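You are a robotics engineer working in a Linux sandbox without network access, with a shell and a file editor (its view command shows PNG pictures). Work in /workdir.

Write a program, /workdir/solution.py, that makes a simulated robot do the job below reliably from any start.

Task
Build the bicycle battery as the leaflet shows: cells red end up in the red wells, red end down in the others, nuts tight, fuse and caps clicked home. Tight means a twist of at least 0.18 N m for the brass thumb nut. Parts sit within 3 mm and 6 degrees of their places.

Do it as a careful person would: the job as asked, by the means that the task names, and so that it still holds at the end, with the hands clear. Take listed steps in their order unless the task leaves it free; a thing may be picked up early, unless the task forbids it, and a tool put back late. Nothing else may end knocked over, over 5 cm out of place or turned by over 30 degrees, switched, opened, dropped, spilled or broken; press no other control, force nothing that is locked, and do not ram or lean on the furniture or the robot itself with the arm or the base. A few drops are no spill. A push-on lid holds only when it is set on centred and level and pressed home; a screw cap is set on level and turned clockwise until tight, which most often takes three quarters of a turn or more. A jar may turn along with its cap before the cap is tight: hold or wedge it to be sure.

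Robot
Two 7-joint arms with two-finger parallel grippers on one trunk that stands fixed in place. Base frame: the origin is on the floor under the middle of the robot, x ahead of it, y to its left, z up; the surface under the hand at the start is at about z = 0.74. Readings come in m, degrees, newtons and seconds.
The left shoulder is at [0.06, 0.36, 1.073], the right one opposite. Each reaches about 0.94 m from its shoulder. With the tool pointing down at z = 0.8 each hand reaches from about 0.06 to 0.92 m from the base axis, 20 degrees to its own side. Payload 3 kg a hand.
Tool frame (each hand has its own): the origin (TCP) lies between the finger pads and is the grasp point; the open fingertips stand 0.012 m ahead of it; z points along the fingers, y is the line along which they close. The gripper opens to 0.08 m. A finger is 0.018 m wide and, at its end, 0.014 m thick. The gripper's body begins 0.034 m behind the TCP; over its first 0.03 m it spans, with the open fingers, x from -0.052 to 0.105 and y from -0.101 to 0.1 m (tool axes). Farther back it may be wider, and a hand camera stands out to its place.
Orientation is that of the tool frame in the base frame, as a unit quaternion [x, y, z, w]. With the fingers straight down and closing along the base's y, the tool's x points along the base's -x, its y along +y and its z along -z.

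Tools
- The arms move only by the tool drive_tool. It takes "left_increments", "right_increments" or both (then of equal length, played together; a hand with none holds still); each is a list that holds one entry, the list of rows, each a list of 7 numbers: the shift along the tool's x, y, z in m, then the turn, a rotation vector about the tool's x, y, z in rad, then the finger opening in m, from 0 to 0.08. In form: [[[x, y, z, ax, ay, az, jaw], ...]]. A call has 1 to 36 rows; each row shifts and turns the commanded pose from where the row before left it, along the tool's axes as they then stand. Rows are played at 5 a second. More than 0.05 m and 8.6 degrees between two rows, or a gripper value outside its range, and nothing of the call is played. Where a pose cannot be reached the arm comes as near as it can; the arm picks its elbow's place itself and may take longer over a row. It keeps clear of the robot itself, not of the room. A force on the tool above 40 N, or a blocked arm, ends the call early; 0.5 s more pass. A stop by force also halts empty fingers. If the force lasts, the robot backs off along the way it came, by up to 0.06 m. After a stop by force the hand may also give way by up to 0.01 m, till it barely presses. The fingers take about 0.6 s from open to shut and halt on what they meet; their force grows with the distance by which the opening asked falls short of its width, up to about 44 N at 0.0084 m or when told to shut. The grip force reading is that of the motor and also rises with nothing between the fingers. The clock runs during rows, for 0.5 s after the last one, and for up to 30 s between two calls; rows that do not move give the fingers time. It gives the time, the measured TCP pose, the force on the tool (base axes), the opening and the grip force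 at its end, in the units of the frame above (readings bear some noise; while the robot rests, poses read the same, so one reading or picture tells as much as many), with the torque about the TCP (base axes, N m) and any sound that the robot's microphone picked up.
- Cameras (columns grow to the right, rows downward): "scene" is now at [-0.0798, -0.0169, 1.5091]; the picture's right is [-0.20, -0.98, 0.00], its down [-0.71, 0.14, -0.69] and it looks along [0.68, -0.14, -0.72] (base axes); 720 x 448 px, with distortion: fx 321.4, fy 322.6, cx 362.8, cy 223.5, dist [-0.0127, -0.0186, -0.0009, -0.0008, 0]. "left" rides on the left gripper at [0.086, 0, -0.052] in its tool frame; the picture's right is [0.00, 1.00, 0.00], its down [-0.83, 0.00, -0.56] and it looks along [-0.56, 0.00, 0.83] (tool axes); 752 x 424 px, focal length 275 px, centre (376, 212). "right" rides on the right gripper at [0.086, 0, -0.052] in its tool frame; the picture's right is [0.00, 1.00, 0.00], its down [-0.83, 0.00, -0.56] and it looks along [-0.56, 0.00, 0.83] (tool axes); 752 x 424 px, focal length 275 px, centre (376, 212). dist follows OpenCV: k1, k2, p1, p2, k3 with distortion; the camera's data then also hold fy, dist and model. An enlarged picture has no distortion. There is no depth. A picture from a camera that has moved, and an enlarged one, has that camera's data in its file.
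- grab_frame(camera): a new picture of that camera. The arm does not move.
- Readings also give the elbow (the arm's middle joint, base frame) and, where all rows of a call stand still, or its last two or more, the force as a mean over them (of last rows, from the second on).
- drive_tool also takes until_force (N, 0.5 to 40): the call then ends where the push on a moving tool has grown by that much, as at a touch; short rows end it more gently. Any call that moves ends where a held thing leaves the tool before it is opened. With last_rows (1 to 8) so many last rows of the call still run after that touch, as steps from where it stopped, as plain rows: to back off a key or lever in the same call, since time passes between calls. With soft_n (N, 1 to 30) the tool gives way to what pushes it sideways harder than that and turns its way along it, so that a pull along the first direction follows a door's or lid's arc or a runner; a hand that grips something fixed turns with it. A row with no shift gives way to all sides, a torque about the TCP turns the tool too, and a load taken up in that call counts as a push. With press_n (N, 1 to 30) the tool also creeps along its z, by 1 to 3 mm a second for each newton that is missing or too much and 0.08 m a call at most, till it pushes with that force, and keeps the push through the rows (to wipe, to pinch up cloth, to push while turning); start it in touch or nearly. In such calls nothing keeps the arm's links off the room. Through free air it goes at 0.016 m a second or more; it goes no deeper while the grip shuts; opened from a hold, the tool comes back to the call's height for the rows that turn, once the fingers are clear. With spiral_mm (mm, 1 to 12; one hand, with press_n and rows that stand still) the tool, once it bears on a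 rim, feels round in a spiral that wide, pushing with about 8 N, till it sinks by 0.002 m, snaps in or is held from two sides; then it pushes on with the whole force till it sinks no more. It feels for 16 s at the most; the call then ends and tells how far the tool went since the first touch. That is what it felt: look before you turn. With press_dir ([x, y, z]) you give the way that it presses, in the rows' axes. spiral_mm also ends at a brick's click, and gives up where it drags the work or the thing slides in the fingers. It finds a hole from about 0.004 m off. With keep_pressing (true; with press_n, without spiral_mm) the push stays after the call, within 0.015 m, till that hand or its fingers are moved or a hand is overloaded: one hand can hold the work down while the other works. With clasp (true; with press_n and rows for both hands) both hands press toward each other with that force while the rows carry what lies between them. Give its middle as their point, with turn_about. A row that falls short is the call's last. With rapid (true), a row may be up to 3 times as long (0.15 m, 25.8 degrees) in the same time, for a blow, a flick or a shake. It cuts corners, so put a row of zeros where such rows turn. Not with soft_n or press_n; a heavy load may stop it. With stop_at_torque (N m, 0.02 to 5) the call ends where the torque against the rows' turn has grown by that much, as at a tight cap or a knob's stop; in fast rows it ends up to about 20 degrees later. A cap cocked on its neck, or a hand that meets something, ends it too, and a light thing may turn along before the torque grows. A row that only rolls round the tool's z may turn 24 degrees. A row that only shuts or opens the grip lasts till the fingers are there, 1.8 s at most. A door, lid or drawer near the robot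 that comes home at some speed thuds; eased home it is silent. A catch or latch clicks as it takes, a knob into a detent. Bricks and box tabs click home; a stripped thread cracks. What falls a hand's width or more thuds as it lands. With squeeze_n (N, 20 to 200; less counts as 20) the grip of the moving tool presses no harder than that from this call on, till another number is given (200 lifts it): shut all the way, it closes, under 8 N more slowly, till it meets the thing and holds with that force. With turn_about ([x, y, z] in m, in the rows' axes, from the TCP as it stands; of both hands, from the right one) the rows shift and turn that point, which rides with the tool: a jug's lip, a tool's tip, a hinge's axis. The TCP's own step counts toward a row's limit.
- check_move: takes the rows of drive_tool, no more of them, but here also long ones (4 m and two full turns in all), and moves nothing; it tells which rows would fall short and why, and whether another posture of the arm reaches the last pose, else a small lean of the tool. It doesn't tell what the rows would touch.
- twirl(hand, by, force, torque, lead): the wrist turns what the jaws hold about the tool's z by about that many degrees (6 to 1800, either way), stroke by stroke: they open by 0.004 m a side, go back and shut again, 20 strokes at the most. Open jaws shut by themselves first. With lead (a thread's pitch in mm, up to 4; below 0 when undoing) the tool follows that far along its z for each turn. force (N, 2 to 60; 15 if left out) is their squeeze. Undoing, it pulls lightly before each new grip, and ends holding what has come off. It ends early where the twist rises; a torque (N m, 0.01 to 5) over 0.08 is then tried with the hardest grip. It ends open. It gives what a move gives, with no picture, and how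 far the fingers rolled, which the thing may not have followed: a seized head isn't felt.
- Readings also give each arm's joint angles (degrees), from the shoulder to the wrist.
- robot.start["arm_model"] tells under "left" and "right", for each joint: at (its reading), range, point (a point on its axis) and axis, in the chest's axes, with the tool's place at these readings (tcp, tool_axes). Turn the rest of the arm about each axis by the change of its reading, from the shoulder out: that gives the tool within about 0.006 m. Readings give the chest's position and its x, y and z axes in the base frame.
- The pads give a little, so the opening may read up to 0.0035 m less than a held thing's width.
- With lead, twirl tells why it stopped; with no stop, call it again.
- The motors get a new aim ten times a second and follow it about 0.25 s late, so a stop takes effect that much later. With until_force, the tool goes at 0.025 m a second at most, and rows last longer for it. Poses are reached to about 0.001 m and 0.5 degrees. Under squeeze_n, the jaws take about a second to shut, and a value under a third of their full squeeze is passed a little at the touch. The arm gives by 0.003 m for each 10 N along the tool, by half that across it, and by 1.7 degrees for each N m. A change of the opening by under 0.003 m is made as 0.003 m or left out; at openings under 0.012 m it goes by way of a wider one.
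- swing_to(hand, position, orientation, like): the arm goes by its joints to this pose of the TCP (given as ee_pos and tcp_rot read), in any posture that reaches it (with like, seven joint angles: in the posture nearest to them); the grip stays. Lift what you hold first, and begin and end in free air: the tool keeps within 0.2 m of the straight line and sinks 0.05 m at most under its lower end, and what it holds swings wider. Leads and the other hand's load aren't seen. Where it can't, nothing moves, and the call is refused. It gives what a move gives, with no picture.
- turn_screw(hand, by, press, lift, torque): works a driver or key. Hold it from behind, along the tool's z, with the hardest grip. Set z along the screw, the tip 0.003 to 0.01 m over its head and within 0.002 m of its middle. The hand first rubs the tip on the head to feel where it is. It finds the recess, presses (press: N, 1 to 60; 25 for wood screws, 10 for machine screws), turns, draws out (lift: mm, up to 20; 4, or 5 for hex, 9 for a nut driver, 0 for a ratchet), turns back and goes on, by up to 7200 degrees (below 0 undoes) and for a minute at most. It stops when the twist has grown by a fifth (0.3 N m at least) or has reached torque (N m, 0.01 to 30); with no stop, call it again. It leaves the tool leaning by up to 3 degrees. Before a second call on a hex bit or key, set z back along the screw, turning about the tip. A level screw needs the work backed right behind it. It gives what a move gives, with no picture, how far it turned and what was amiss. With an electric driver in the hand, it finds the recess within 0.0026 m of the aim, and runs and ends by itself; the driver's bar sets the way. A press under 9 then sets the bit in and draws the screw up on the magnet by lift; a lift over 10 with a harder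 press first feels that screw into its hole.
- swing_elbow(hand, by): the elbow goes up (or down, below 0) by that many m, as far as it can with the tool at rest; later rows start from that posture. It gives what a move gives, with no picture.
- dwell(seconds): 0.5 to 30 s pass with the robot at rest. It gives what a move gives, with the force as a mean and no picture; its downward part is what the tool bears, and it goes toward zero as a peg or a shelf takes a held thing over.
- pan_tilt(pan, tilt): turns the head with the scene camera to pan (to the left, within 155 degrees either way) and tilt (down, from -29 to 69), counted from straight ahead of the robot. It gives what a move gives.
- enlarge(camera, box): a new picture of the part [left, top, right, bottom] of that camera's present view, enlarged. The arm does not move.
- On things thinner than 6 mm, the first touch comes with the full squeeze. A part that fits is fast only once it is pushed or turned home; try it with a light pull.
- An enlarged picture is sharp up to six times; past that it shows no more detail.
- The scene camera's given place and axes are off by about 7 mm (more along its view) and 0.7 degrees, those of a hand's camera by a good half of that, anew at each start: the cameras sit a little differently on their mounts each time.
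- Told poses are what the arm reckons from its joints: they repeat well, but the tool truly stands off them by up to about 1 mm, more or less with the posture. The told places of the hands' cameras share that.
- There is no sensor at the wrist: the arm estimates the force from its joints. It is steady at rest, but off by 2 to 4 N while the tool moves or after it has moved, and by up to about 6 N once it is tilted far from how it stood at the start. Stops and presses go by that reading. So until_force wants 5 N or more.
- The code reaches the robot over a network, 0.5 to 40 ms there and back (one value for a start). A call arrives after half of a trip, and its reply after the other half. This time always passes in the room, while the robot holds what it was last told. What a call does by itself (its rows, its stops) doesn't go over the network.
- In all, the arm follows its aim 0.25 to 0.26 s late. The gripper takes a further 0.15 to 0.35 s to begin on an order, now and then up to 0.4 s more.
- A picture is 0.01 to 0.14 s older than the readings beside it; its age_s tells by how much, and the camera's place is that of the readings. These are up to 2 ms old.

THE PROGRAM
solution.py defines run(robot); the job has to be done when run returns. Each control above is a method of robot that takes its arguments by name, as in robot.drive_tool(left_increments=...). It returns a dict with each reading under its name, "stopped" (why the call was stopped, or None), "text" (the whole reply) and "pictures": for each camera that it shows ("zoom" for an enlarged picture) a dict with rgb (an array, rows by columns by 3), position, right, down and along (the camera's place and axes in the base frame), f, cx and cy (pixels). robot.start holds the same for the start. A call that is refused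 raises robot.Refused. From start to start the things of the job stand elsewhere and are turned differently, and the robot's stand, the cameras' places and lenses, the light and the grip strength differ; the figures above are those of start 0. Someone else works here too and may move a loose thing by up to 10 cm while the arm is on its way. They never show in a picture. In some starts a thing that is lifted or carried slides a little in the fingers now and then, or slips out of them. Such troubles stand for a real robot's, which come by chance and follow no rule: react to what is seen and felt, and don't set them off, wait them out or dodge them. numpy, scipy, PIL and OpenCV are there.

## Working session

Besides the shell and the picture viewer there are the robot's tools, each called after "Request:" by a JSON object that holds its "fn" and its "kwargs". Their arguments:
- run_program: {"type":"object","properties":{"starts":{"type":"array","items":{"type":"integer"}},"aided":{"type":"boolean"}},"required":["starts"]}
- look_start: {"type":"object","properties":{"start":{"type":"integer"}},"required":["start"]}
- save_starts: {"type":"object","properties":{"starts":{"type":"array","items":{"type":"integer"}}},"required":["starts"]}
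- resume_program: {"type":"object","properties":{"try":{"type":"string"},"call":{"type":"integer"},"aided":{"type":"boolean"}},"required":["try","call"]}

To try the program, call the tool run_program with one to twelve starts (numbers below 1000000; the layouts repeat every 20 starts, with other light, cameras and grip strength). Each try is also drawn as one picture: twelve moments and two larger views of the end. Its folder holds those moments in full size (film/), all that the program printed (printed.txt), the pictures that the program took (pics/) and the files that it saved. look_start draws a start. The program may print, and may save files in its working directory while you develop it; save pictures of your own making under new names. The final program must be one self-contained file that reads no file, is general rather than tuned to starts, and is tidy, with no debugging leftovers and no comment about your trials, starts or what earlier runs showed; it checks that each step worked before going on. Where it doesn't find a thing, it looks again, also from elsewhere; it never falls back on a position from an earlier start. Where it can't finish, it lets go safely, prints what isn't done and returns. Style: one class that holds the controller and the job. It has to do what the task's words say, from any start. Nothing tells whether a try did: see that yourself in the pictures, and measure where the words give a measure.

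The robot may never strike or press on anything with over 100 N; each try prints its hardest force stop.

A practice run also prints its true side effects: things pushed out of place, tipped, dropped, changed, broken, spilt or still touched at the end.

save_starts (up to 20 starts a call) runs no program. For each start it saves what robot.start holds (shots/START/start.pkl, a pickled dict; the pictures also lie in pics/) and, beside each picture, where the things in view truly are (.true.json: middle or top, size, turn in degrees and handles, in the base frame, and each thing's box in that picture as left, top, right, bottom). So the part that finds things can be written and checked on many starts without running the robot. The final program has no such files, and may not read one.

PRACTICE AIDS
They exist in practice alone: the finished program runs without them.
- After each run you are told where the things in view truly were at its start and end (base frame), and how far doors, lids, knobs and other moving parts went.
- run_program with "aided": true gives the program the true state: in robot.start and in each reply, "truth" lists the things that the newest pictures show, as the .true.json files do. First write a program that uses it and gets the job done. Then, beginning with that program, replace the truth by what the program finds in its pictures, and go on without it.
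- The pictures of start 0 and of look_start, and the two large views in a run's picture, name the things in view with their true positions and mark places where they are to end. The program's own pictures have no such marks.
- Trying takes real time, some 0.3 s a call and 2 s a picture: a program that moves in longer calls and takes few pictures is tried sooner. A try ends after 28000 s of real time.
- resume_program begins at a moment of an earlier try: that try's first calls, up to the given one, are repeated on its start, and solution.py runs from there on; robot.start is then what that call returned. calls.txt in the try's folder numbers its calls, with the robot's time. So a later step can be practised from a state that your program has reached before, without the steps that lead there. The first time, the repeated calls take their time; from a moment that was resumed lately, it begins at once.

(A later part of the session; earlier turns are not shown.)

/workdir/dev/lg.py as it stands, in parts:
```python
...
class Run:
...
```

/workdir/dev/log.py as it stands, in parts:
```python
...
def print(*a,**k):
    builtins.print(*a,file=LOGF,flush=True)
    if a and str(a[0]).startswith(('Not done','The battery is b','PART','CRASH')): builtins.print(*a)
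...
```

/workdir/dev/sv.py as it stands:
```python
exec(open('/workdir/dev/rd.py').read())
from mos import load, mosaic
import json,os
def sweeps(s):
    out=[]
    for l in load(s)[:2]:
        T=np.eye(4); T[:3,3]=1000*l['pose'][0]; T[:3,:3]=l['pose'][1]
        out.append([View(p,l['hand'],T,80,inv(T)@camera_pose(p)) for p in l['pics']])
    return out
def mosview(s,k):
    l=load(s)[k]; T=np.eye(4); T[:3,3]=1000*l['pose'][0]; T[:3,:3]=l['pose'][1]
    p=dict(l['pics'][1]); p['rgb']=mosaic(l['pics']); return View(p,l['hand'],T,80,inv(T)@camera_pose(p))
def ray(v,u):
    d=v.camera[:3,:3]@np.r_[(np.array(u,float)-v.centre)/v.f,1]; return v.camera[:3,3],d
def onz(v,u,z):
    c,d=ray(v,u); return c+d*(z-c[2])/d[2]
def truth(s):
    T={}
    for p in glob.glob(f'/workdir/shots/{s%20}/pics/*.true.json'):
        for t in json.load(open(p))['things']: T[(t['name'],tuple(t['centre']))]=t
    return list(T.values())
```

```bash
cd /workdir && cat > /tmp/q.py <<'E'
import sys; sys.argv=['x']; exec(open('/workdir/dev/lg.py').read())
for r in ['053_start159','053_start160','053_start161','053_start166','053_start164']:
    R=Run(r); print(r,[(c,t) for c,t,b in R.states if t in('identify','set down','stray','nudge')][-14:])
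E
python3 /tmp/q.py; head -5 runs/053_start159/calls.txt; cat src/c_parts.py
```

```text
053_start159 [(733, 'identify'), (735, 'nudge'), (755, 'identify'), (772, 'identify'), (791, 'identify'), (810, 'identify'), (814, 'stray'), (816, 'nudge'), (838, 'identify'), (855, 'identify'), (872, 'identify'), (891, 'identify'), (897, 'stray'), (900, 'nudge')]
053_start160 [(20, 'identify'), (43, 'identify'), (173, 'identify'), (299, 'identify'), (397, 'identify'), (408, 'nudge'), (426, 'identify'), (428, 'nudge'), (448, 'identify'), (452, 'nudge'), (470, 'identify'), (490, 'identify')]
053_start161 [(448, 'set down'), (731, 'identify'), (742, 'nudge'), (762, 'identify'), (764, 'nudge'), (782, 'identify'), (784, 'nudge'), (802, 'identify'), (804, 'nudge'), (822, 'identify'), (824, 'nudge'), (844, 'identify'), (848, 'nudge'), (866, 'identify')]
053_start166 [(309, 'identify'), (326, 'identify'), (328, 'nudge'), (345, 'identify'), (362, 'identify'), (379, 'identify'), (396, 'identify'), (400, 'stray'), (402, 'nudge'), (420, 'identify'), (437, 'identify'), (454, 'identify'), (471, 'identify'), (475, 'stray')]
053_start164 [(20, 'identify'), (43, 'identify'), (315, 'identify'), (383, 'identify'), (399, 'set down'), (413, 'set down'), (427, 'set down'), (441, 'set down'), (455, 'set down'), (469, 'set down'), (483, 'set down'), (497, 'set down')]
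1 0.1 s grab_frame
2 0.1 s grab_frame
3 3.0 s drive_tool
4 4.8 s drive_tool
5 4.8 s grab_frame
# ------------------------------------------------------------------------------------- the hand

HANDS = {"left": 1, "right": -1}
ENDS = (-1, 1)
EYE = (86, 0, -52)  # the camera's place in the tool frame


def fingers(jaw, margin=0.0):
    """The two fingers in the tool frame."""
    return [box(width + 2 * margin, thick + 2 * margin, low, high + margin, y=side * (jaw + thick) / 2)
            for side in ENDS for width, thick, low, high in ((18, 14, -8, 12), (21, 26, -40, -8))]


def hand_points(jaw):
    """Points on the fingers, the gripper's body, its camera and the wrist, with a little room."""
    points = [(x, side * (jaw / 2 + y), z) for side in ENDS for x in (-8, 0, 8)
              for y, z in ((0, 13), (6, 13), (12, 13), (14, 6), (0, 0), (17, -4), (22, -12), (26, -24))]
    points += grid(range(-24, 25, 8), np.linspace(-100, 100, 26), [-30])
    points += grid(range(-52, -30, 7), range(-48, 49, 8), [-41])
    points += grid(range(56, 106, 7), range(-24, 25, 8), [-43]) + grid([110], range(-24, 25, 8), (-55, -70))
    points += grid((-32, 32), np.linspace(-100, 100, 26), [-50]) + grid((-24, 0, 24), (-104, 104), (-50, -80))
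    points += ring(62, -75, 32) + ring(65, -130, 24) + ring(130, -200, 32)
    return np.array(points, float)


# ------------------------------------------------------------------------------------- the parts

TABLE, TRAY_TOP, WOOD_TOP = 740.0, 745.5, 757.0
PITCH, STUD_X, POST_X, THREAD = 25.0, 74.0, 21.0, 1.25
WELLS = [(PITCH * (a - 2), PITCH * (b - 0.5), (a + b) % 2 == 0) for a in range(5) for b in range(2)]

SHAPE = {
    "leaflet": [box(431, 322, -2, 0, y=161)],
    "base": [box(176, 59, 0, 7.8), box(169.3, 52.7, 7.8, 30)]
            + [rod(3.95, 30, 120.8, e * STUD_X) for e in ENDS] + [rod(3.05, 122, 122, e * STUD_X) for e in ENDS]
            + [rod(11.8 if red else 11.45, 30, 30, x, y) for x, y, red in WELLS],
    "red cell": [rod(10.5, 0.8, 68.4), rod(8.45, -0.1, -0.1), rod(5.3, 69.3, 69.3)],
    "blue cell": [rod(10.5, 1.6, 69.2), rod(5.3, 0.7, 0.7), rod(8.45, 70, 70)],
    "spacer": [rod(8, 0, 36), rod(4.5, 0, 0), rod(4.5, 36, 36)],
    "holder": [box(169.3, 52.6, 0, 12)] + [rod(5.2, 12, 12, e * STUD_X) for e in ENDS]
              + [rod(11.7, 12, 12, x, y) for x, y, _ in WELLS],
    "board": [box(166, 48, 0, 8), box(24, 10, 8, 16), box(16, 3.3, 16, 16)]
             + [rod(4.5, 8, 8, e * STUD_X) for e in ENDS]
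             + [box(10.3, 7.4, 8.2, 8.2, PITCH * k, e * 16.5) for k in range(-2, 3) for e in ENDS],
    "fuse": [box(18.9, 5.2, 6.6, 19)] + [box(5.4, 0.8, 0, 6.6, e * 4.6) for e in ENDS],
    "cover": [box(176, 59.6, 0, 107)] + [rod(4.4, 107, 107, e * STUD_X) for e in ENDS]
             + [rod(r, low, high, e * POST_X) for e in ENDS
                for r, low, high in ((6.35, 107, 113), (5.6, 114, 114), (2.6, 114, 114))],
    "nut": [rod(12.1, 0.8, 11.3), rod(11.43, 12, 12), rod(4.24, 12, 12)],
    "cap": [rod(9.8, 0, 13.2), rod(9, 14, 14)],
}

# The leaflet's steps: each part with its seat in the base's frame. A "red cell" is one that is to
# stand red end up, a "blue cell" one that is to stand red end down.
STEPS = ([("red cell", at(x, y, 8)) for x, y, red in WELLS if red]
         + [("blue cell", at(x, y, 8)) for x, y, red in WELLS if not red]
         + [("spacer", at(e * STUD_X, 0, 30)) for e in ENDS]
         + [("holder", at(z=66)), ("board", at(z=78)), ("fuse", at(z=87.4)), ("cover", at(z=8))]
         + [("nut", at(e * STUD_X, 0, 115)) for e in ENDS]
         + [("cap", at(e * POST_X, 0, 115)) for e in ENDS])
SITS_ON = {"fuse": "board", "cap": "cover"}

# How a part is handled. height: the grasp point over its underside; play: the room around it in
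# the open jaws; slack: how much higher it may be taken; entry: how far over its seat it first
# meets the battery; drop: how far over its seat it may be let go; lean: how far the tool may lean
# at the seat; aside: how far it is held to the side so that the camera sees the battery; push: the
# force in N with which it is set on.
Handling = namedtuple("Handling", "height play squeeze slack entry drop lean aside push")
HANDLING = {
    "red cell": Handling(69, 10, 30, 1, 22, 16.5, 25, 0, 7),
    "blue cell": Handling(69, 10, 30, 1, 22, 16.5, 25, 0, 7),
    "spacer": Handling(39, 12, 30, 1, 92, 55, 50, 0, 7),
    "holder": Handling(13.5, 10, 30, 5, 56, 8, 30, 115, 7),
    "board": Handling(21, 10, 30, 3, 44, 4, 25, 115, 7),
    "fuse": Handling(20, 12, 40, 4, 6.6, 5, 50, 0, 24),
    "cover": Handling(101, 18, 40, 1, 82, 1, 25, 170, 7),
    "nut": Handling(13.5, 12, 40, 1, 7, 7.5, 4, 0, 6),
    "cap": Handling(14, 12, 30, 1, 7, 1, 25, 0, 24),
}


# By how much a part may be tipped when it is left on the table. A flat one then drops onto a face.
TIPPED = {"red cell": [90], "blue cell": [90], "spacer": [90], "fuse": [90], "nut": [25], "cap": [25, 112]}


def symmetries(kind):
    """The turns about its own z that leave a part as it is."""
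    return [at(yaw=yaw) for yaw in range(0, 360, 15 if SHAPE[kind][0].round else 180)]


Grip = namedtuple("Grip", "tool width cost")


def grips(kind):
    """The ways to hold a part, well off the camera: the tool's pose in the part's frame, the jaws' width, a cost."""
    body, height = SHAPE[kind][0], HANDLING[kind].height
    middle, result = (body.low + body.high) / 2, []
    if body.round or kind == "fuse":
        for lean in (0, 20, -20, 45, -45, 90, -90, 135, -135):
            z = middle + (height - middle) * max(0, math.cos(math.radians(lean)))
            result.append(Grip(at(z=z) @ downward(90, lean), 2 * body.half_x, 1 + min(abs(lean), 30) / 5))
    if body.round:
        for end in ENDS:
            result.append(Grip(at(z=middle) @ pose(turn=(90 * end, 0, 0)), body.high - body.low + 1.5, 12))
    elif kind == "fuse":
        for turn, lean, face in product((0, 22, -22, 68, -68, 90), (70, 90, 110), ENDS):
            tool = at(z=10) @ pose(turn=(0, turn, 0)) @ downward(90, face * lean)
            result.append(Grip(tool, 19 if turn in (0, 90) else 24, 8 if turn == 0 else 10 if turn == 90 else 14))
        result += grips_across(body, height, [0], [0], cost=5)
    elif kind == "cover":
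        result += grips_across(body, height, (0, 45, -45), [0])
        # On its side it is taken by both posts, between the fingers' corners.
        result += [Grip(at(z=109) @ downward(90, 73 * e) @ at(9 * e, 0, -9), 54.7, 0) for e in ENDS]
    elif kind == "holder":
        result += grips_across(body, height, (0, 25, -25, 50, -50, 70, -70), (0, 11, -11, 22, -22))
    else:
        result += grips_across(SHAPE[kind][1], height, [0], [0])
        result += [Grip(at(z=1.5, yaw=90) @ tool, 24, cost + 3) for tool, _, cost in result]
        result += grips_across(body, 13, (0, 35, -35, 68, -68), (0, 11, -11), cost=10)
    eyes = np.abs([carry(grip.tool, EYE) - (0, 0, middle) for grip in result])
    gaps = np.maximum(eyes - (body.half_x, body.half_y, body.high - middle), 0)
    return [grip for grip, gap in zip(result, gaps) if norm(gap) > 30]


def grips_across(block, height, shifts, rolls, cost=0):
    """Grips across a block's width: shifted along it, leaning, and rolled about its length."""
    result = []
    for shift, lean, roll in product(shifts, (0, 12, -12, 24, -24, 36, -36, 48, -48), rolls):
        deeper = block.half_y * abs(math.sin(math.radians(roll))) - 8 * abs(math.sin(math.radians(lean)))
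        tool = at(shift, 0, height - deeper) @ pose(turn=(roll, 0, 0)) @ downward(0, lean)
        result.append(Grip(tool, 2 * block.half_y, cost + abs(shift) / 12 + abs(lean) / 5 + abs(roll) / 1.5))
    return result


# --------------------------------------------------------------------------- how the things look

# Ranges of hue, saturation and brightness, with the table's green brought to TABLE_COLOUR.
TABLE_COLOUR = np.array([89, 112, 88])
COLOURS = {
    "table": (72, 175, 0.08, 0.48, 0.15, 0.8),
    "green": (110, 160, 0.42, 1, 0.12, 9),
    "dark": (-60, 300, 0, 1, 0, 0.28),
    "red": (-25, 14, 0.38, 1, 0.2, 9),
    "orange": (14, 42, 0.55, 1, 0.55, 9),
    "wood": (17, 40, 0.3, 0.7, 0.3, 9),
    "brass": (20, 85, 0.12, 1, 0.3, 9),
    "yellow": (42, 78, 0.2, 1, 0.5, 9),
    "blue": (175, 225, 0.22, 1, 0.15, 9),
    "white": (-60, 300, 0, 0.24, 0.62, 9),
    "grey": (-60, 300, 0, 0.22, 0.31, 0.85),
}

# A way in which a thing may be found: its pose over a point of the table, the turns to try, how
# uncertain that pose is, the spots at which it shows colours (after "no": doesn't show them), and
# how much a match counts.
Look = namedtuple("Look", "kind rest yaws spread spots weight", defaults=[1.0])
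LEVEL, RACKED, ASKEW = (6, 6, 1, 0.1, 0.1, 6), (6, 6, 3, 0.1, 0.1, 6), (8, 8, 10, 12, 12, 4)
SLOTTED = (6, 6, 0.1, 0.1, 0.1, 10)  # a fuse that stands with its blades in a block
HALF_TURN, FULL_TURN = range(0, 180, 4), range(0, 360, 15)


def tipped(kind, by=90):
    """A part that is tipped over by this angle, on the origin."""
    frame = pose(turn=(by, 0, 0))
    points = corners(frame, SHAPE[kind][:1])
    return at(*-points.mean(0)[:2], -points[:, 2].min()) @ frame


def red_end(z):
    return {"red": ring(8, z), "white grey dark": ring(2, z, 4), "no red": ring(16, z)}


def blue_end(z):
    return {"blue": ring(9.7, z), "white grey": ring(5, z) + ring(1, z, 4), "no white": ring(14, z)}


def cell_side(red, blue):
    return {"red": grid((-5, 5), [0], [red]), "blue": grid((-5, 5), [0], blue),
            "no red blue": grid((-17, 17), [0], (8, 35, 62))}


LEAFLET = Look("leaflet", pose(turn=(57, 0, 0)), range(-130, -49, 2), (12, 12, 1, 1, 1, 2), {
    "white grey": grid(range(-200, 201, 50), (6, 45), [0]) + grid((-210, 210), (25, 65), [0]),
    "table dark": grid(range(-200, 201, 50), [-14], [0]) + grid((-226, 226), (10, 40, 70), [0]),
    "no table": grid(range(-175, 176, 50), (10, 30), [0])})

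# What is found by one list of looks is taken out of the pictures before the next is tried.
LOOKS = [[
    Look("cover", at(), HALF_TURN, LEVEL, {
        "dark grey": border(82, 24, 107) + grid((-45, 0, 45), [0], [107]),
        "no table": border(82, 24, 107),
        "grey white red": [(x + e * POST_X, y, z) for e in ENDS for x, y, z in ring(4, 114, 4)],
        "dark": [(x + e * POST_X, y, z) for e in ENDS for x, y, z in ring(12, 107, 4)]}),
    Look("holder", at(z=12), HALF_TURN, ASKEW, {
        "orange wood": grid((-80, -68, 68, 80), (-18, -9, 9, 18), [12])
                       + grid((-37.5, -12.5, 12.5, 37.5), (-22, 0, 22), [12]),
        "no orange": border(91, 33, 12),
        "no wood": [(x, y, 12) for x, y, _ in WELLS]}),
    Look("board", at(z=12), HALF_TURN, ASKEW, {
        "green": grid((-78, -63, 63, 78), (-18, -9, 9, 18), [8]) + grid((-37, -12, 12, 37), (-17, 17), [8]),
        "no green": border(90, 31, 8) + grid((-8, 0, 8), [0], [16])}),
], [
    Look("cover", tipped("cover"), range(0, 360, 4), LEVEL, {
        "dark grey": grid((-80, -68, 68, 80), [29.8], (8, 53, 99)) + grid((-40, 0, 40), [29.8], (8, 21, 86, 99)),
        "white grey green": grid((-54, -18, 18, 54), [29.8], (33, 53, 74)),
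        "no dark": grid((-54, -18, 18, 54), [29.8], (33, 45)),
        "no green": grid(range(-55, 56, 10), [29.8], (31, 37, 43))}),
    Look("red cell", at(z=4), [0], RACKED, red_end(69.3)),
    Look("blue cell", at(z=4), [0], RACKED, blue_end(70)),
], [
    Look("red cell", tipped("red cell"), FULL_TURN, LEVEL, cell_side(63, (8, 28, 48))),
    Look("blue cell", tipped("blue cell"), FULL_TURN, LEVEL, cell_side(7, (22, 42, 62))),
    Look("red cell", tipped("red cell", 180), [0], LEVEL, blue_end(0)),
    Look("blue cell", tipped("blue cell", 180), [0], LEVEL, red_end(0.7)),
], [
    Look("spacer", at(), [0], LEVEL, {
        "white": ring(6.3, 36), "no white": ring(1, 36, 4), "no white wood": ring(12, 36)}),
    Look("spacer", at(), [0], LEVEL, {"white": ring(6.3, 36), "no white": ring(1, 36, 4) + ring(12, 36, 4)}, 0.75),
    Look("spacer", tipped("spacer"), FULL_TURN[:12], LEVEL, {
        "white": grid((-4, 4), [0], (4, 13, 23, 32)),
        "no white": grid((-14, 14), [0], (6, 30)) + grid([0], [0], (-8, 44))}, 0.85),
    Look("nut", at(), [0], LEVEL, {
        "brass white": ring(8, 12), "dark table": ring(1, 12, 4), "table dark": ring(19, 12)}),
    Look("nut", at(), [0], LEVEL, {
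        "yellow white": ring(8, 12), "no yellow white": ring(1, 12, 4) + ring(17, 12, 4)}, 0.75),
    Look("nut", tipped("nut"), FULL_TURN[:12], LEVEL, {
        "brass": grid((-7, 0, 7), [8], (3, 9)),
        "no brass": grid((-17, 17), [0], [6]) + grid((-6, 6), [0], (-7, 19))}, 0.7),
    Look("cap", at(), [0], LEVEL, {"red": ring(7, 14) + ring(2, 14, 4), "no red blue": ring(15, 14)}),
    Look("cap", tipped("cap"), FULL_TURN, LEVEL, {
        "red": grid((-7, 0, 7), [0], (3, 11)),
        "no red": grid((-14, 14), [0], [7]) + grid([0], [0], (-5, 19))}, 0.8),
    Look("fuse", tipped("fuse"), FULL_TURN, LEVEL, {
        "yellow": grid((-6, 0, 6), [2.6], (9.5, 16)), "white grey": grid((-4.6, 4.6), [0], [3.5]),
        "no yellow wood": grid((-15, 15), [2.6], [13]) + grid((-5, 5), [2.6], (0, 24))}),
    Look("fuse", tipped("fuse"), FULL_TURN, LEVEL, {
        "yellow": grid((-6, 0, 6), [2.6], (9.5, 16)),
        "no yellow": grid((-15, 15), [2.6], [13]) + grid((-5, 5), [2.6], (2, 24))}, 0.75),
    *[Look("fuse", at(z=8.4), yaws, SLOTTED, {
        "yellow white": grid((-5, 0, 5), [0], [19]), "brass white": grid((-19, 0, 19), (-16, 16), [6.6]),
        "no brass": border(32, 29, 6.6)}) for yaws in (range(0, 90, 10), range(90, 180, 10))],
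]]


def battery_look(built, last):
    """How the battery looks with these steps built; last is its pose when it was last seen."""
    tops = [(x, y, 78 if any(norm(seat[:2, 3] - (x, y)) < 1 for _, seat in built) else 30, red)
            for x, y, red in WELLS]
    spots = {"grey white blue" if built else "grey white": border(80, 24, 30) + grid((-68, 68), (-15, 15), [30]),
             "red": [(x, y + e * 7, z) for x, y, z, red in tops if red for e in ENDS],
             "no red": [(x, y, z) for x, y, z, red in tops if not red]}
    for (kind, seat), look in product(built, LOOKS[0]):
        if kind == look.kind:
            spots = {colours: carry(seat, places) for colours, places in look.spots.items()}
    yaws = range(0, 360, 4) if last is None else yaw_of(last) + np.arange(-88, 89, 4)
    return Look("base", at(), yaws, LEVEL, spots)
```

```bash
cd /workdir && cat src/c_survey.py
```

```text
# ------------------------------------------------------------------------------ finding the parts

CELL, MAP_CORNER, MAP_SIZE = 2.0, np.array([60.0, -760.0]), (540, 760)
PLACES = MAP_CORNER + CELL * np.mgrid[:MAP_SIZE[0], :MAP_SIZE[1]].transpose(1, 2, 0)


def in_bounds(points):
    """Whether points lie over the part of the table that is well away from the walls and the robot."""
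    return (points[..., 0] > 250) & (points[..., 0] < 910) & (np.abs(points[..., 1]) < 550)


def map_index(points):
    """The row and column of the table's map under each point."""
    index = np.round((points[..., :2] - MAP_CORNER) / CELL).astype(int)
    return tuple(np.moveaxis(np.clip(index, 0, np.array(MAP_SIZE) - 1), -1, 0))


class Thing:
    """A thing of the job, where it was last seen."""

    def __init__(self, kind, frame, spread=LEVEL, shape=None, quality=1.0):
        self.kind, self.pose, self.spread, self.quality = kind, frame, spread, quality
        self.shape = shape or (SHAPE[kind][:1] if spread is SLOTTED else SHAPE[kind])

    @property
    def middle(self):
        return corners(self.pose, self.shape[:1]).mean(0)

    @property
    def shell(self):
        return carry(self.pose, outline(self.shape, np.zeros(3), 8)[0])

    @property
    def body(self):
        return self.pose, self.shape

    @property
    def is_fallen_cover(self):
        return self.kind == "cover" and tilt_of(self.pose) > 60

    def gap_to(self, points):
        """How far it is from the nearest of these points, seen from above."""
        return cdist(self.shell[:, :2], points[:, :2]).min()

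    def is_like(self, other):
        """Whether the other is the same sort of part, in much the same place, along the same line."""
        return (self.kind.split()[-1] == other.kind.split()[-1] and norm(self.middle - other.middle) < 14
                and abs(self.pose[:3, 2] @ other.pose[:3, 2]) > 0.7)

    def locate(self, views, bodies=(), reach=4.0, around=0.0):
        """Fits the thing near its pose. Till it fits well, other slants and places around are tried."""
        slants = [(0, 0), (20, 0), (-20, 0), (0, 9), (0, -9)] if self.spread is ASKEW else [(0, 0)]
        shifts = [(0, 0, 0)] + (ring(around / 2, 0, 6) + ring(around, 0, 12) if around else [])
        best, top = Fit(self.pose, 0.0, 0), at(z=self.shape[0].high)
        for shift, slant in product(shifts, slants):
            if best.support < 0.8:
                guess = at(*shift) @ self.pose @ top @ pose(turn=(*slant, 0)) @ inv(top)
                best = best_of([best, fit(views, self.shape, guess, self.spread, reach, bodies)])
        return best

    def inspect(self, views, bodies, reach, around):
        """Locates the thing; where that goes much better if it lies askew, it is taken to do so."""
        found = self.locate(views, bodies, reach, around)
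        if found.support < 0.75 and self.spread is not ASKEW:
            askew = Thing(self.kind, found.pose, ASKEW).locate(views, bodies, reach, around / 2)
            if askew.support > found.support + 0.15:
                found, self.spread = askew, ASKEW
        return found


def fit_mount(views, base):
    """Corrects the mount in views of the base from several sides. Gives the base's fit in the worst of them."""
    seen = [base.locate([view], around=14) for view in views]
    rows = np.vstack([np.c_[np.eye(2), -view.tcp[:2, :2], one.pose[:2, 3]] * one.support ** 3
                      for view, one in zip(views, seen)])
    x, y, *shift = np.linalg.lstsq(rows[:, :4], rows[:, 4], rcond=None)[0]
    for view in views:
        view.mount = at(*shift) @ view.mount
    frame = at(x, y, TABLE, yaw_of(best_of(seen).pose))
    for reach in (5, 2):
        frame = fit(views, base.shape, at(*frame[:2, 3], TABLE, yaw_of(frame)), (10, 10, 0.05, 0.05, 0.05, 3), reach,
                    mount_spread=(4, 4, 5, 0.5, 0.5, 0.5)).pose
    return Fit(frame, min(fit([view], base.shape, frame, [0.01] * 6, 0).support for view in views), 0)


def has_its_colour(kind, frame, view):
    """Tells a plate from what lies under it, a fuse from wood, and a standing cell's ends apart."""
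    if kind in ("holder", "board"):
        hue, saturation = view.colours(carry(frame, grid((-78, -66, 66, 78), (-18, -10, 10, 18), [10])))
        votes, least = (saturation > 0.25) & (abs(wrap(hue - (30 if kind == "holder" else 140))) < 45), 0.3
    elif kind == "fuse":
        hue, saturation = view.colours(carry(frame, grid(range(-6, 7, 3), [0], (12, 15, 17))))
        votes, least = hue + 20 * saturation > 50, 0.5
    elif "cell" in kind and not 30 < tilt_of(frame) < 150:
        upright = tilt_of(frame) < 90
        hue, saturation = view.colours(carry(frame, ring(9.5, 69.5 if upright else 0.5, 24)))
        votes, least = ((abs(wrap(hue)) < 35) & (saturation > 0.12)) == ((kind == "red cell") == upright), 0.5
    else:
        return True
    return votes.sum() >= least * len(votes)


class TopView:
    """The colours in a wide picture and its enlarged parts, laid out as a map of the table."""

    def __init__(self, views):
        self.views, self.labels, self.layers = views, [], {}
        wide = views[0]
        some = wide.rgb[::4, ::4].reshape(-1, 3)
        green = some[some[:, 1] > np.maximum(some[:, 0], some[:, 2]) + 3]
        gain = TABLE_COLOUR / np.median(green, 0) if len(green) > 100 else 1.0
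        for view in views:
            pixels = np.mgrid[4:view.rgb.shape[0]:8, 4:view.rgb.shape[1]:8][::-1].transpose(1, 2, 0)
            same = sample(wide.rgb, (pixels - view.centre) * wide.f / view.f + wide.centre)
            exposure = np.median(same) / max(np.median(sample(view.rgb, pixels)), 1)
            self.labels.append(self.label(view.rgb * np.float32(gain * exposure)))
        self.remove([(wide.tcp, fingers(wide.jaw))])
        green = cv2.morphologyEx(self.shows(TABLE, "table"), cv2.MORPH_OPEN, np.ones((7, 7)))
        patches = [p for p in cv2.findContours(green, cv2.RETR_EXTERNAL, cv2.CHAIN_APPROX_SIMPLE)[0]
                   if cv2.contourArea(p) > 1000]
        self.table = np.zeros(MAP_SIZE, np.uint8)
        if patches:
            cv2.fillConvexPoly(self.table, cv2.convexHull(np.vstack(patches)), 1)

    @staticmethod
    def label(rgb):
        """For each pixel a bit for each of the COLOURS that it has. Blue comes in thin rings and is widened."""
        hsv = cv2.cvtColor(cv2.GaussianBlur(rgb, (3, 3), 0.7) / 255, cv2.COLOR_RGB2HSV)
        hsv[..., 0] = (hsv[..., 0] + 60) % 360 - 60
        labels = np.zeros(rgb.shape[:2], np.uint16)
        for bit, (name, limits) in enumerate(COLOURS.items()):
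            shown = cv2.inRange(hsv, limits[::2], limits[1::2])
            if name not in ("table", "green", "dark"):
                shown[labels & 1 > 0] = 0
            if name == "blue":
                shown = cv2.dilate(shown, np.ones((3, 3)))
            labels[shown > 0] |= 1 << bit
        return labels

    def remove(self, bodies):
        """Takes bodies out of the map, so that nothing else is found in their place."""
        solids = [(frame, p) for frame, shape in bodies for p in shape if p.high > p.low]
        for (view, labels), (frame, p) in product(zip(self.views, self.labels), solids):
            wider = p._replace(half_x=p.half_x + 2, half_y=p.half_y + 2)
            pixels = view.project(carry(frame, outline([wider], np.zeros(3), 6)[0]))
            cv2.fillConvexPoly(labels, cv2.convexHull(np.clip(pixels, -9999, 9999).astype(np.int32)), 0)
        self.layers = {}

    def shows(self, z, colours):
        """The map of where things at this height have one of the colours."""
        z = 2 * round(z / 2)
        if z not in self.layers:
            self.layers[z] = np.zeros(MAP_SIZE, np.uint16)
            plane = np.array([[0, CELL, MAP_CORNER[0]], [CELL, 0, MAP_CORNER[1]], [0, 0, z], [0, 0, 1]])
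            for view, labels in zip(self.views, self.labels):
                lens = np.array([[view.f, 0, view.centre[0]], [0, view.f, view.centre[1]], [0, 0, 1]])
                cv2.warpPerspective(labels, lens @ inv(view.camera)[:3] @ plane, MAP_SIZE[::-1], self.layers[z],
                                    cv2.INTER_NEAREST | cv2.WARP_INVERSE_MAP, cv2.BORDER_TRANSPARENT)
        bits = sum(1 << bit for bit, name in enumerate(COLOURS) if name in colours.split())
        return (self.layers[z] & bits > 0).astype(np.uint8)

    def matches(self, look, within):
        """The poses within an area in which the colours suit a look, the best first, each with its score."""
        groups = [(colours, carry(look.rest, spots)) for colours, spots in look.spots.items()]
        pad = int(max(np.linalg.norm(spots[:, :2], axis=1).max() for _, spots in groups) / CELL) + 2
        maps = [[np.pad(self.shows(TABLE + z, colours), pad) for z in spots[:, 2]] for colours, spots in groups]
        best, turns = np.zeros(MAP_SIZE, np.float32), np.zeros(MAP_SIZE, np.float32)
        for yaw in look.yaws:
            score = np.float32(self.table & within & (look is LEAFLET or in_bounds(PLACES)))
            for (colours, spots), shown in zip(groups, maps):
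                places = np.round(carry(at(yaw=yaw), spots)[:, :2] / CELL).astype(int) + pad
                share = np.float32(1 / len(spots)) * sum(
                    one[i:i + MAP_SIZE[0], j:j + MAP_SIZE[1]] for one, (i, j) in zip(shown, places))
                score *= 1 - share if colours.startswith("no") else share
            score = cv2.GaussianBlur(score, (3, 3), 0.5)
            turns[score > best] = yaw
            best = np.maximum(best, score)
        while best.max() > 0.2:
            i, j = np.unravel_index(best.argmax(), MAP_SIZE)
            yield float(best[i, j]), at(*PLACES[i, j], TABLE, turns[i, j]) @ look.rest
            cv2.circle(best, (int(j), int(i)), max(6, pad // 2), 0, -1)

    def find(self, look, most, shape=None, within=True):
        """Things that may be there in this look, rated by colours, edges and how steeply they are seen."""
        for score, guess in islice(self.matches(look, within), most + 3):
            thing = Thing(look.kind, guess, look.spread, shape)
            found = thing.locate(self.views[1:] or self.views, reach=0.7 * look.spread[0])
            if found.count < 20 or not self.views[0].inside(self.views[0].project(thing.middle)):
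                found = thing.locate(self.views[:1], reach=0.7 * look.spread[0])
            thing.pose = found.pose
            sight = self.views[0].camera[:3, 3] - thing.middle
            thing.quality = look.weight * math.sqrt(score * sight[2] / norm(sight)) * found.support
            yield thing


def choose(seen, wanted, trust, others=()):
    """The likeliest of the things seen, apart from each other, up to the wanted number of each kind."""
    chosen = []
    for thing in sorted(seen, key=lambda t: -t.quality * trust(t)):
        if (thing.quality * trust(thing) > 0.42 and wanted[thing.kind] > 0
                and all(norm((t.middle - thing.middle)[:2]) > 18 for t in [*chosen, *others])):
            chosen.append(thing)
            wanted[thing.kind] -= 1
    return chosen


def find_things(tops, looks, wanted, trust, shape=None):
    """Finds the wanted things that have these looks, and takes them out of the pictures."""
    chosen = choose([thing for look in looks if wanted[look.kind] > 0 for top in tops
                     for thing in top.find(look, wanted[look.kind], shape)], wanted, trust)
    for top in tops:
        top.remove([thing.body for thing in chosen])
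    return chosen


def find_strays(tops, kind, ground):
    """Parts of a kind that may lie askew, or on other things whose heights are given."""
    for level in range(2, 120, 14):
        within = cv2.dilate(np.uint8(ground > TABLE + level - 13), np.ones((9, 9)))
        for look, top in product(sum(LOOKS, []), tops):
            if look.kind == kind and within.any():
                yield from top.find(look._replace(rest=raised(look.rest, level), spread=ASKEW), 0, within=within)


class Terrain:
    """How high things stand over each place of the table."""

    def __init__(self, bodies, wood, lowest_wood):
        self.height, self.widened = np.full(MAP_SIZE, TABLE, np.float32), {}
        self.wood, self.lowest_wood = wood, lowest_wood
        for frame, shape in bodies:
            rows, columns = map_index(corners(frame, shape))
            cells = np.mgrid[rows.min():rows.max() + 1, columns.min():columns.max() + 1].reshape(2, -1)
            feet = np.c_[PLACES[tuple(cells)], np.full(cells.shape[1], TABLE)]
            tops = TABLE + 400 * cut(frame, shape, feet, feet + (0, 0, 400))
            self.height[tuple(cells)] = np.maximum(self.height[tuple(cells)], tops)

    def bears(self, thing):
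        """Whether a thing could rest here: its middle is not inside anything, and it doesn't float."""
        return (self.height[map_index(thing.middle)] < thing.middle[2] + 3
                and self.lift([at(z=-10)], thing.shell, 5)[0] > 0)

    def lift(self, frames, points, margin):
        """For each frame, how far it must rise for its points to be over all that is within the margin."""
        if margin not in self.widened:
            size = 2 * round(margin / CELL) + 1
            disc = cv2.getStructuringElement(cv2.MORPH_ELLIPSE, (size, size))
            wood = np.float32(self.wood * (WOOD_TOP if margin > 2 else self.lowest_wood))
            self.widened[margin] = cv2.dilate(np.maximum(self.height, wood), disc)
        frames = np.array(frames)
        points = points @ frames[:, :3, :3].transpose(0, 2, 1) + frames[:, None, :3, 3]
        return np.maximum((self.widened[margin][map_index(points)] - points[..., 2]).max(1), 0)
```

```bash
cd /workdir && ./mk && grep -nE "^\[|^cap|fit#" runs/053_start161/log.txt | sed -n '/c7[0-4][0-9]\]/,$p' | grep -A14 -m1 "c731" | cut -c1-200; python3 dev/lg.py 053_start161 v288 v289 v290 v291; for r in 159 160 161 166 164; do echo == $r; grep -E "^\[.*(identify|NUDGE|STRAYS|DONE)|^[a-z ]+: " runs/053_start$r/log.txt | grep -B2 -A7 -m1 "NUDGE" | cut -c1-150; done
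```

```text
662:[1258s c731] identify 6s missing {} base (array([ 601.78, -143.06]), 135.6)
664:[1271s c734]    swing left [7.5, -44.3, -26.1, 121.6, -18.5, 99.3, 15.0] -> [-35.1, -37.5, -0.7, 122.6, -0.8, 94.9, -6.0]
665:      fit#406 locate_battery v286 s=0.88 n=288 d=[0.13 1.12 0.32] r=[-0.01  0.02  0.42]
666:      fit#407 locate_battery v286 s=0.93 n=136 d=[ 0.04  0.05 -0.08] r=[ 0.    0.01 -0.  ]
667:      fit#408 find_on_seat v287 s=0.19 n=107 d=[-0.11  0.1  -0.99] r=[-0.1   0.08  0.  ]
668:      fit#409 find_on_seat v287 s=0.17 n=138 d=[-0.11 -0.25 -1.3 ] r=[ 0.01 -0.09 -0.  ]
669:[1280s c739]    swing left [15.3, 47.6, 36.6, 82.9, -30.7, 59.7, 14.4] -> [41.9, 37.2, 1.0, 82.7, -0.7, 60.0, -1.1]
670:      fit#410 inspect v288 s=0.49 n=114 d=[-0.27  1.16  0.83] r=[ 0. -0. -0.]
671:      fit#411 inspect v288 s=0.34 n=113 d=[-2.38  2.24  0.27] r=[-0.   -0.01 -0.  ]
672:      fit#412 inspect v288 s=0.46 n=114 d=[-3.02 -4.    0.43] r=[ 0. -0. -0.]
673:      fit#413 inspect v288 s=0.68 n=114 d=[ 2.11 -4.14  1.39] r=[0. 0. 0.]
674:      fit#414 inspect v288 s=0.37 n=114 d=[ 2.4  -0.07 -0.26] r=[-0.  0.  0.]
675:      fit#415 inspect v288 s=0.39 n=114 d=[-0.46  5.01  0.15] r=[-0. -0. -0.]
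676:      fit#416 inspect v288 s=0.38 n=114 d=[-2.12  3.62 -0.46] r=[ 0. -0.  0.]
677:      fit#417 inspect v288 s=0.26 n=84 d=[ 2.45  1.12 -0.03] r=[0. 0. 0.]
== 159
nut: it slipped out of the fingers
[901s c543] identify 8s missing {} base (array([548.46, -14.81]), 88.8)
[924s c550] NUDGE nut [505.03   6.1  746.14]
nut: no hand can take it
[945s c570] identify 8s missing {} base (array([548.51, -14.42]), 88.7)
nut: it is not where it was seen
[979s c594] identify 8s missing {'nut': 1} base (array([548.75, -14.91]), 88.7)
[996s c611] identify 17s missing {'nut': 1} base (array([548.73, -14.9 ]), 88.7)
[1021s c628] identify 23s missing {'nut': 1} base (array([548.73, -14.9 ]), 88.7)
[1054s c647] identify 32s missing {'nut': 1} base (array([548.75, -14.91]), 88.7)
== 160
holder: it slipped out of the fingers
[643s c397] identify 18s missing {} base (array([ 636.62, -197.77]), -105.1)
[701s c408] NUDGE holder [ 724.84 -248.54  728.22]
holder: no hand can take it
[721s c426] identify 17s missing {} base (array([ 637.3 , -197.81]), -105.2)
[749s c428] NUDGE holder [ 709.35 -245.5   766.8 ]
holder: no hand can take it
[769s c448] identify 17s missing {} base (array([ 637.95, -198.28]), -105.1)
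[809s c452] NUDGE holder [ 721.34 -247.55  743.65]
holder: no hand can take it
== 161
cap: it slipped out of the fingers
[1258s c731] identify 6s missing {} base (array([ 601.78, -143.06]), 135.6)
[1288s c742] NUDGE cap [ 606.61 -208.83  747.96]
cap: no hand can take it
[1308s c762] identify 6s missing {} base (array([ 602.99, -142.73]), 135.7)
[1317s c764] NUDGE cap [ 603.82 -209.73  750.15]
cap: no hand can take it
[1333s c782] identify 5s missing {} base (array([ 601.78, -143.02]), 135.7)
[1341s c784] NUDGE cap [ 621.67 -206.    718.68]
cap: no hand can take it
== 166
red cell: it slipped out of the fingers
[240s c153] identify 20s missing {} base (array([662.22, -40.08]), -14.0)
[276s c161] NUDGE red cell [769.57  23.78 752.7 ]
red cell: no hand can take it
[286s c178] identify 20s missing {} base (array([662.37, -38.81]), -14.2)
[314s c181] NUDGE red cell [769.77  23.9  752.81]
red cell: no hand can take it
[325s c198] identify 20s missing {'red cell': 1} base (array([661.9 , -39.89]), -14.1)
[353s c215] identify 39s missing {'red cell': 1} base (array([661.9 , -39.89]), -14.1)
[392s c232] identify 52s missing {'red cell': 1} base (array([661.9 , -39.89]), -14.1)
== 164
```

View /workdir/v/a.png

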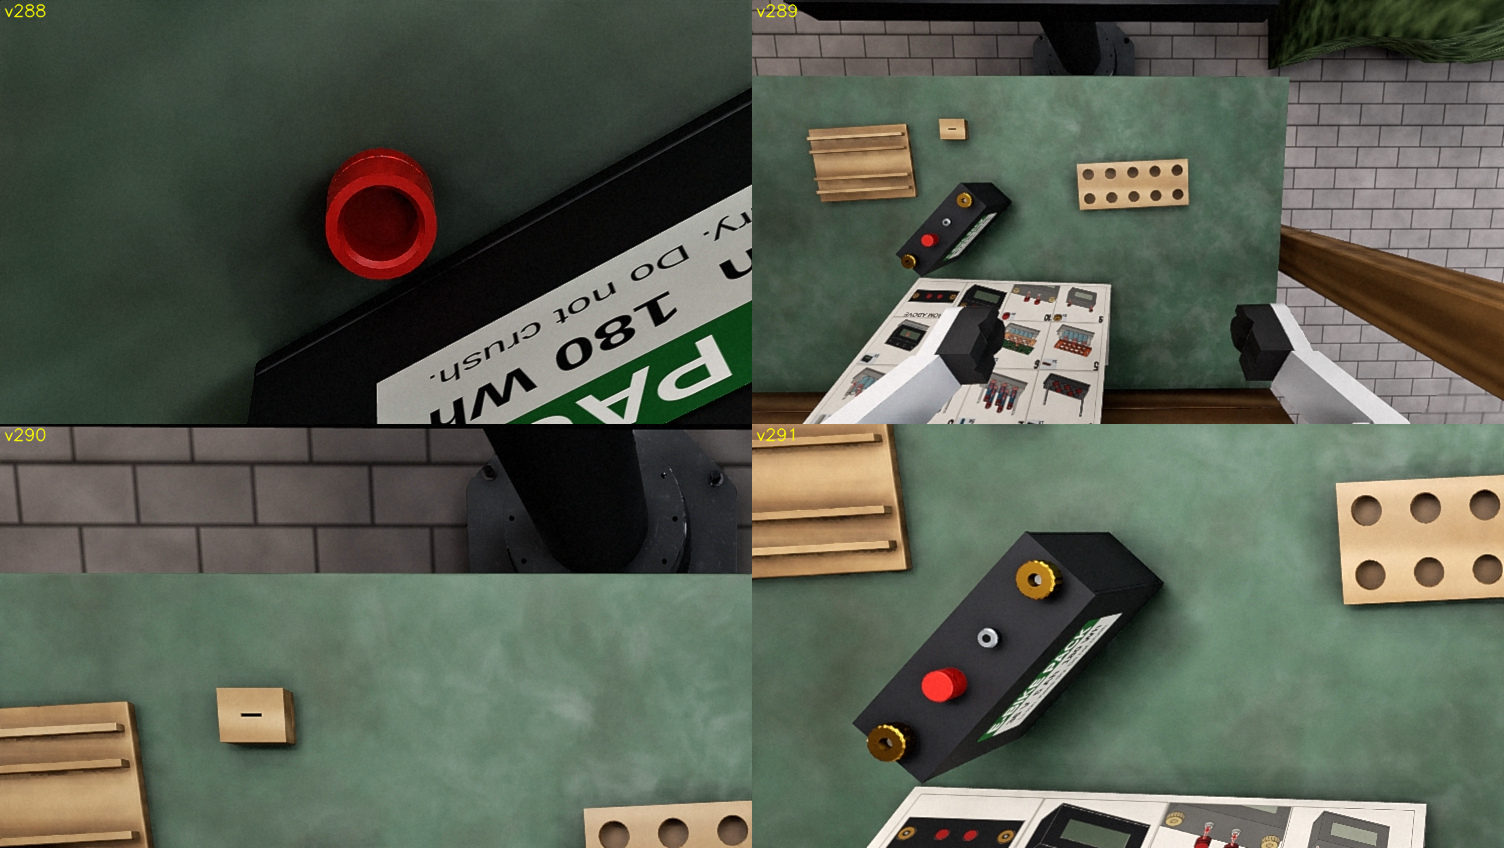

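```bash
cd /workdir && cat src/b_view.py; sed -n '/^def outline/,/^def cut/p' src/a_geometry.py; grep -hE "GRASP cap" runs/0[2-5]*/log.txt | awk '{for(i=1;i<=NF;i++) if($i=="tilt") print $(i+1)}' | sort -n | uniq -c; grep -lE "GRASP cap.* tilt (8|9)[0-9]" runs/0[2-5]*/log.txt
```

```text
# ------------------------------------------------------------------------------------- pictures


def camera_pose(picture):
    frame = pose(1000 * np.array(picture["position"], float))
    frame[:3, :3] = Rotation.from_matrix(np.array([picture["right"], picture["down"], picture["along"]]).T).as_matrix()
    return frame


class View:
    """A picture of a hand's camera, with the hand's state. mount is the camera's pose in the tool frame."""

    def __init__(self, picture, hand, tcp, jaw, mount):
        self.rgb = np.asarray(picture["rgb"], np.float32)
        self.f = picture["f"]
        self.centre = np.array([picture["cx"], picture["cy"]]) - 0.5
        self.hand, self.tcp, self.jaw, self.mount = hand, tcp, jaw, mount

    @property
    def camera(self):
        return self.tcp @ self.mount

    def project(self, points):
        local = carry(inv(self.camera), points)
        return self.f * local[..., :2] / np.maximum(local[..., 2:], 1.0) + self.centre

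    def inside(self, pixels, border=4):
        return ((pixels > border) & (pixels < np.array(self.rgb.shape[1::-1]) - 1 - border)).all(-1)

    def sees(self, points, bodies):
        """Which points lie in the picture, hidden neither by the fingers nor by the bodies."""
        free = self.inside(self.project(points))
        for frame, shape in [(self.tcp, fingers(self.jaw, 1.5)), *bodies]:
            free[free] = cut(frame, shape, points[free], self.camera[:3, 3], 0.25) == 0
        return free

    def colours(self, points):
        """The hues and the saturations at those of the points that are in view."""
        rgb = sample(cv2.blur(self.rgb, (3, 3)), self.project(points)[None])
        return cv2.cvtColor(rgb / 255, cv2.COLOR_RGB2HSV)[0, :, :2][self.sees(points, [])].T

    def edges(self, frame, shape, bodies):
        """A shape's visible edge points (its own frame), their pixels and normals in the picture."""
        eye = carry(inv(frame), self.camera[:3, 3])
        points, along = outline(shape, eye, max(1.0, 9 * norm(eye) / self.f))
        free = self.sees(carry(frame, points), [(frame, shape), *bodies])
        points, along = points[free], along[free]
        pixels = self.project(carry(frame, points))
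        along = self.project(carry(frame, points + 0.1 * along)) - pixels
        along /= np.linalg.norm(along, axis=1, keepdims=True) + 1e-9
        return points, pixels, np.c_[along[:, 1], -along[:, 0]]

    def step_near(self, pixels, normals, reach):
        """For each pixel, how far along its normal the nearest strong change of colour lies."""
        steps = np.arange(-reach - 2, reach + 2.01, 0.5)
        along = np.c_[-normals[:, 1], normals[:, 0]]
        grid = (pixels[:, None, None] + steps[None, :, None, None] * normals[:, None, None]
                + np.arange(-2, 3)[None, None, :, None] * along[:, None, None])
        colours = sample(np.sqrt(self.rgb + 8), grid.reshape(len(pixels), -1, 2))
        colours = colours.reshape(len(pixels), len(steps), 5, 3).mean(2)
        change = np.linalg.norm(colours[:, 4:] - colours[:, :-4], axis=2)
        steps = steps[2:-2]
        peak = (change[:, 1:-1] >= change[:, :-2]) & (change[:, 1:-1] > change[:, 2:])
        merit = peak * np.sqrt(change[:, 1:-1]) * np.exp(-0.5 * (steps[1:-1] / reach) ** 2)
        best, rows = merit.argmax(1) + 1, np.arange(len(pixels))
        before, top, after = (change[rows, best + i] for i in (-1, 0, 1))
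        offset = steps[best] + 0.25 * (before - after) / np.minimum(before - 2 * top + after, -1e-6)
        found = peak[rows, best - 1] & (top > 0.55)
        return np.where(found, offset, 0), found


def sample(image, pixels):
    pixels = pixels.astype(np.float32)
    return cv2.remap(image, pixels[..., 0], pixels[..., 1], cv2.INTER_LINEAR, borderMode=cv2.BORDER_REPLICATE)


Fit = namedtuple("Fit", "pose support count")


def best_of(fits):
    return max(fits, key=lambda one: one.support)


def fit(views, shape, guess, spread, reach, bodies=(), axes=np.eye(4), mount_spread=None):
    """Lays a shape's edges on those in the views.

    spread: how far the pose may be from the guess (along the x, y, z of axes, and about them).
    reach: how far edges are looked for at first. With mount_spread, the camera's mount is fitted too.
    Gives the pose, the share of the visible edge points that were met, and their number.
    """
    frame, mount = guess, views[0].mount
    turn = axes[:3, :3].T @ guess[:3, :3]
    weight = block_diag(turn, turn, np.eye(6)) / np.r_[spread, mount_spread or [1e-6] * 6][:, None]
    weight = weight.T @ weight
    support, count = 0.0, 0
    for share in (1, 0.7, 0.45, 0.25, 0.1, 0, 0):
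        slopes, offsets, scales, count = [], [], [], 0
        for view in views:
            points, pixels, normals = view.edges(frame, shape, bodies)
            if len(points) == 0:
                continue
            to_camera = inv(view.camera) @ frame
            local = carry(to_camera, points)
            span = max(3.0, round(max(share * reach, 0.6) * view.f / np.median(local[:, 2])))
            offset, found = view.step_near(pixels, normals, span)
            seen = np.c_[normals, -(normals * local[:, :2]).sum(1) / local[:, 2]] * view.f / local[:, 2:]
            own = seen @ to_camera[:3, :3]
            slope = np.c_[own, np.radians(np.cross(points, own)), -seen, -np.radians(np.cross(local, seen))]
            slopes.append(slope[found])
            offsets.append(offset[found])
            scales.append(np.full(found.sum(), span / 4))
            count += len(points)
        if count < 8:
            return Fit(frame, 0.0, count)
        slope, offset, scale = np.vstack(slopes), np.concatenate(offsets), np.concatenate(scales)
        gone = np.r_[twist(inv(guess) @ frame), twist(inv(mount) @ views[0].mount)]
        step = np.zeros(12)
        for _ in range(5):
            trust = 0.25 / (scale ** 2 + (offset - slope @ step) ** 2)
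            step = np.linalg.solve(slope.T @ (trust[:, None] * slope) + weight,
                                   slope.T @ (trust * offset) - weight @ gone)
        support = float((np.abs(offset - slope @ step) < 2 * scale).sum() / count)
        frame = frame @ pose(step[:3], step[3:6])
        if mount_spread:
            for view in views:
                view.mount = view.mount @ pose(step[6:9], step[9:])
    return Fit(frame, support, count)


def outline(shape, eye, gap):
    """Points on the edges of a shape, about a gap apart, each with the edge's direction."""
    edges = []

    def line(a, b):
        a, b = np.array(a, float), np.array(b, float)
        count = max(2, round(norm(b - a) / gap))
        share = (np.arange(count)[:, None] + 0.5) / count
        edges.append(np.c_[a + share * (b - a), np.tile((b - a) / norm(b - a), (count, 1))])

    for p in shape:
        if p.round:
            angle = np.linspace(0, 2 * math.pi, max(12, round(7 * p.half_x / gap)), endpoint=False)
            cos, sin, zero = np.cos(angle), np.sin(angle), 0 * angle
            for z in {p.low, p.high}:
                edges.append(np.c_[p.x + p.half_x * cos, p.y + p.half_x * sin, z + zero, -sin, cos, zero])
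            away = math.hypot(eye[0] - p.x, eye[1] - p.y)
            facing = math.atan2(eye[1] - p.y, eye[0] - p.x)
            sides = [facing + s * math.acos(p.half_x / away) for s in (-1, 1) if away > p.half_x]
            corners = [(p.x + p.half_x * math.cos(a), p.y + p.half_x * math.sin(a)) for a in sides]
        else:
            corners = [(p.x + a * p.half_x, p.y + b * p.half_y) for a, b in ((1, 1), (-1, 1), (-1, -1), (1, -1))]
            for z in {p.low, p.high}:
                for i in range(4):
                    line((*corners[i - 1], z), (*corners[i], z))
        if p.high > p.low:
            for corner in corners:
                line((*corner, p.low), (*corner, p.high))
    edges = np.vstack(edges)
    return edges[:, :3], edges[:, 3:]


def corners(frame, shape):
    """The corners of the blocks that enclose a shape's prisms."""
    return carry(frame, [(p.x + a * p.half_x, p.y + b * p.half_y, z)
                         for p in shape for a in (-1, 1) for b in (-1, 1) for z in (p.low, p.high)])


def cut(frame, shape, starts, ends, skin=0.0):
    114 0
```

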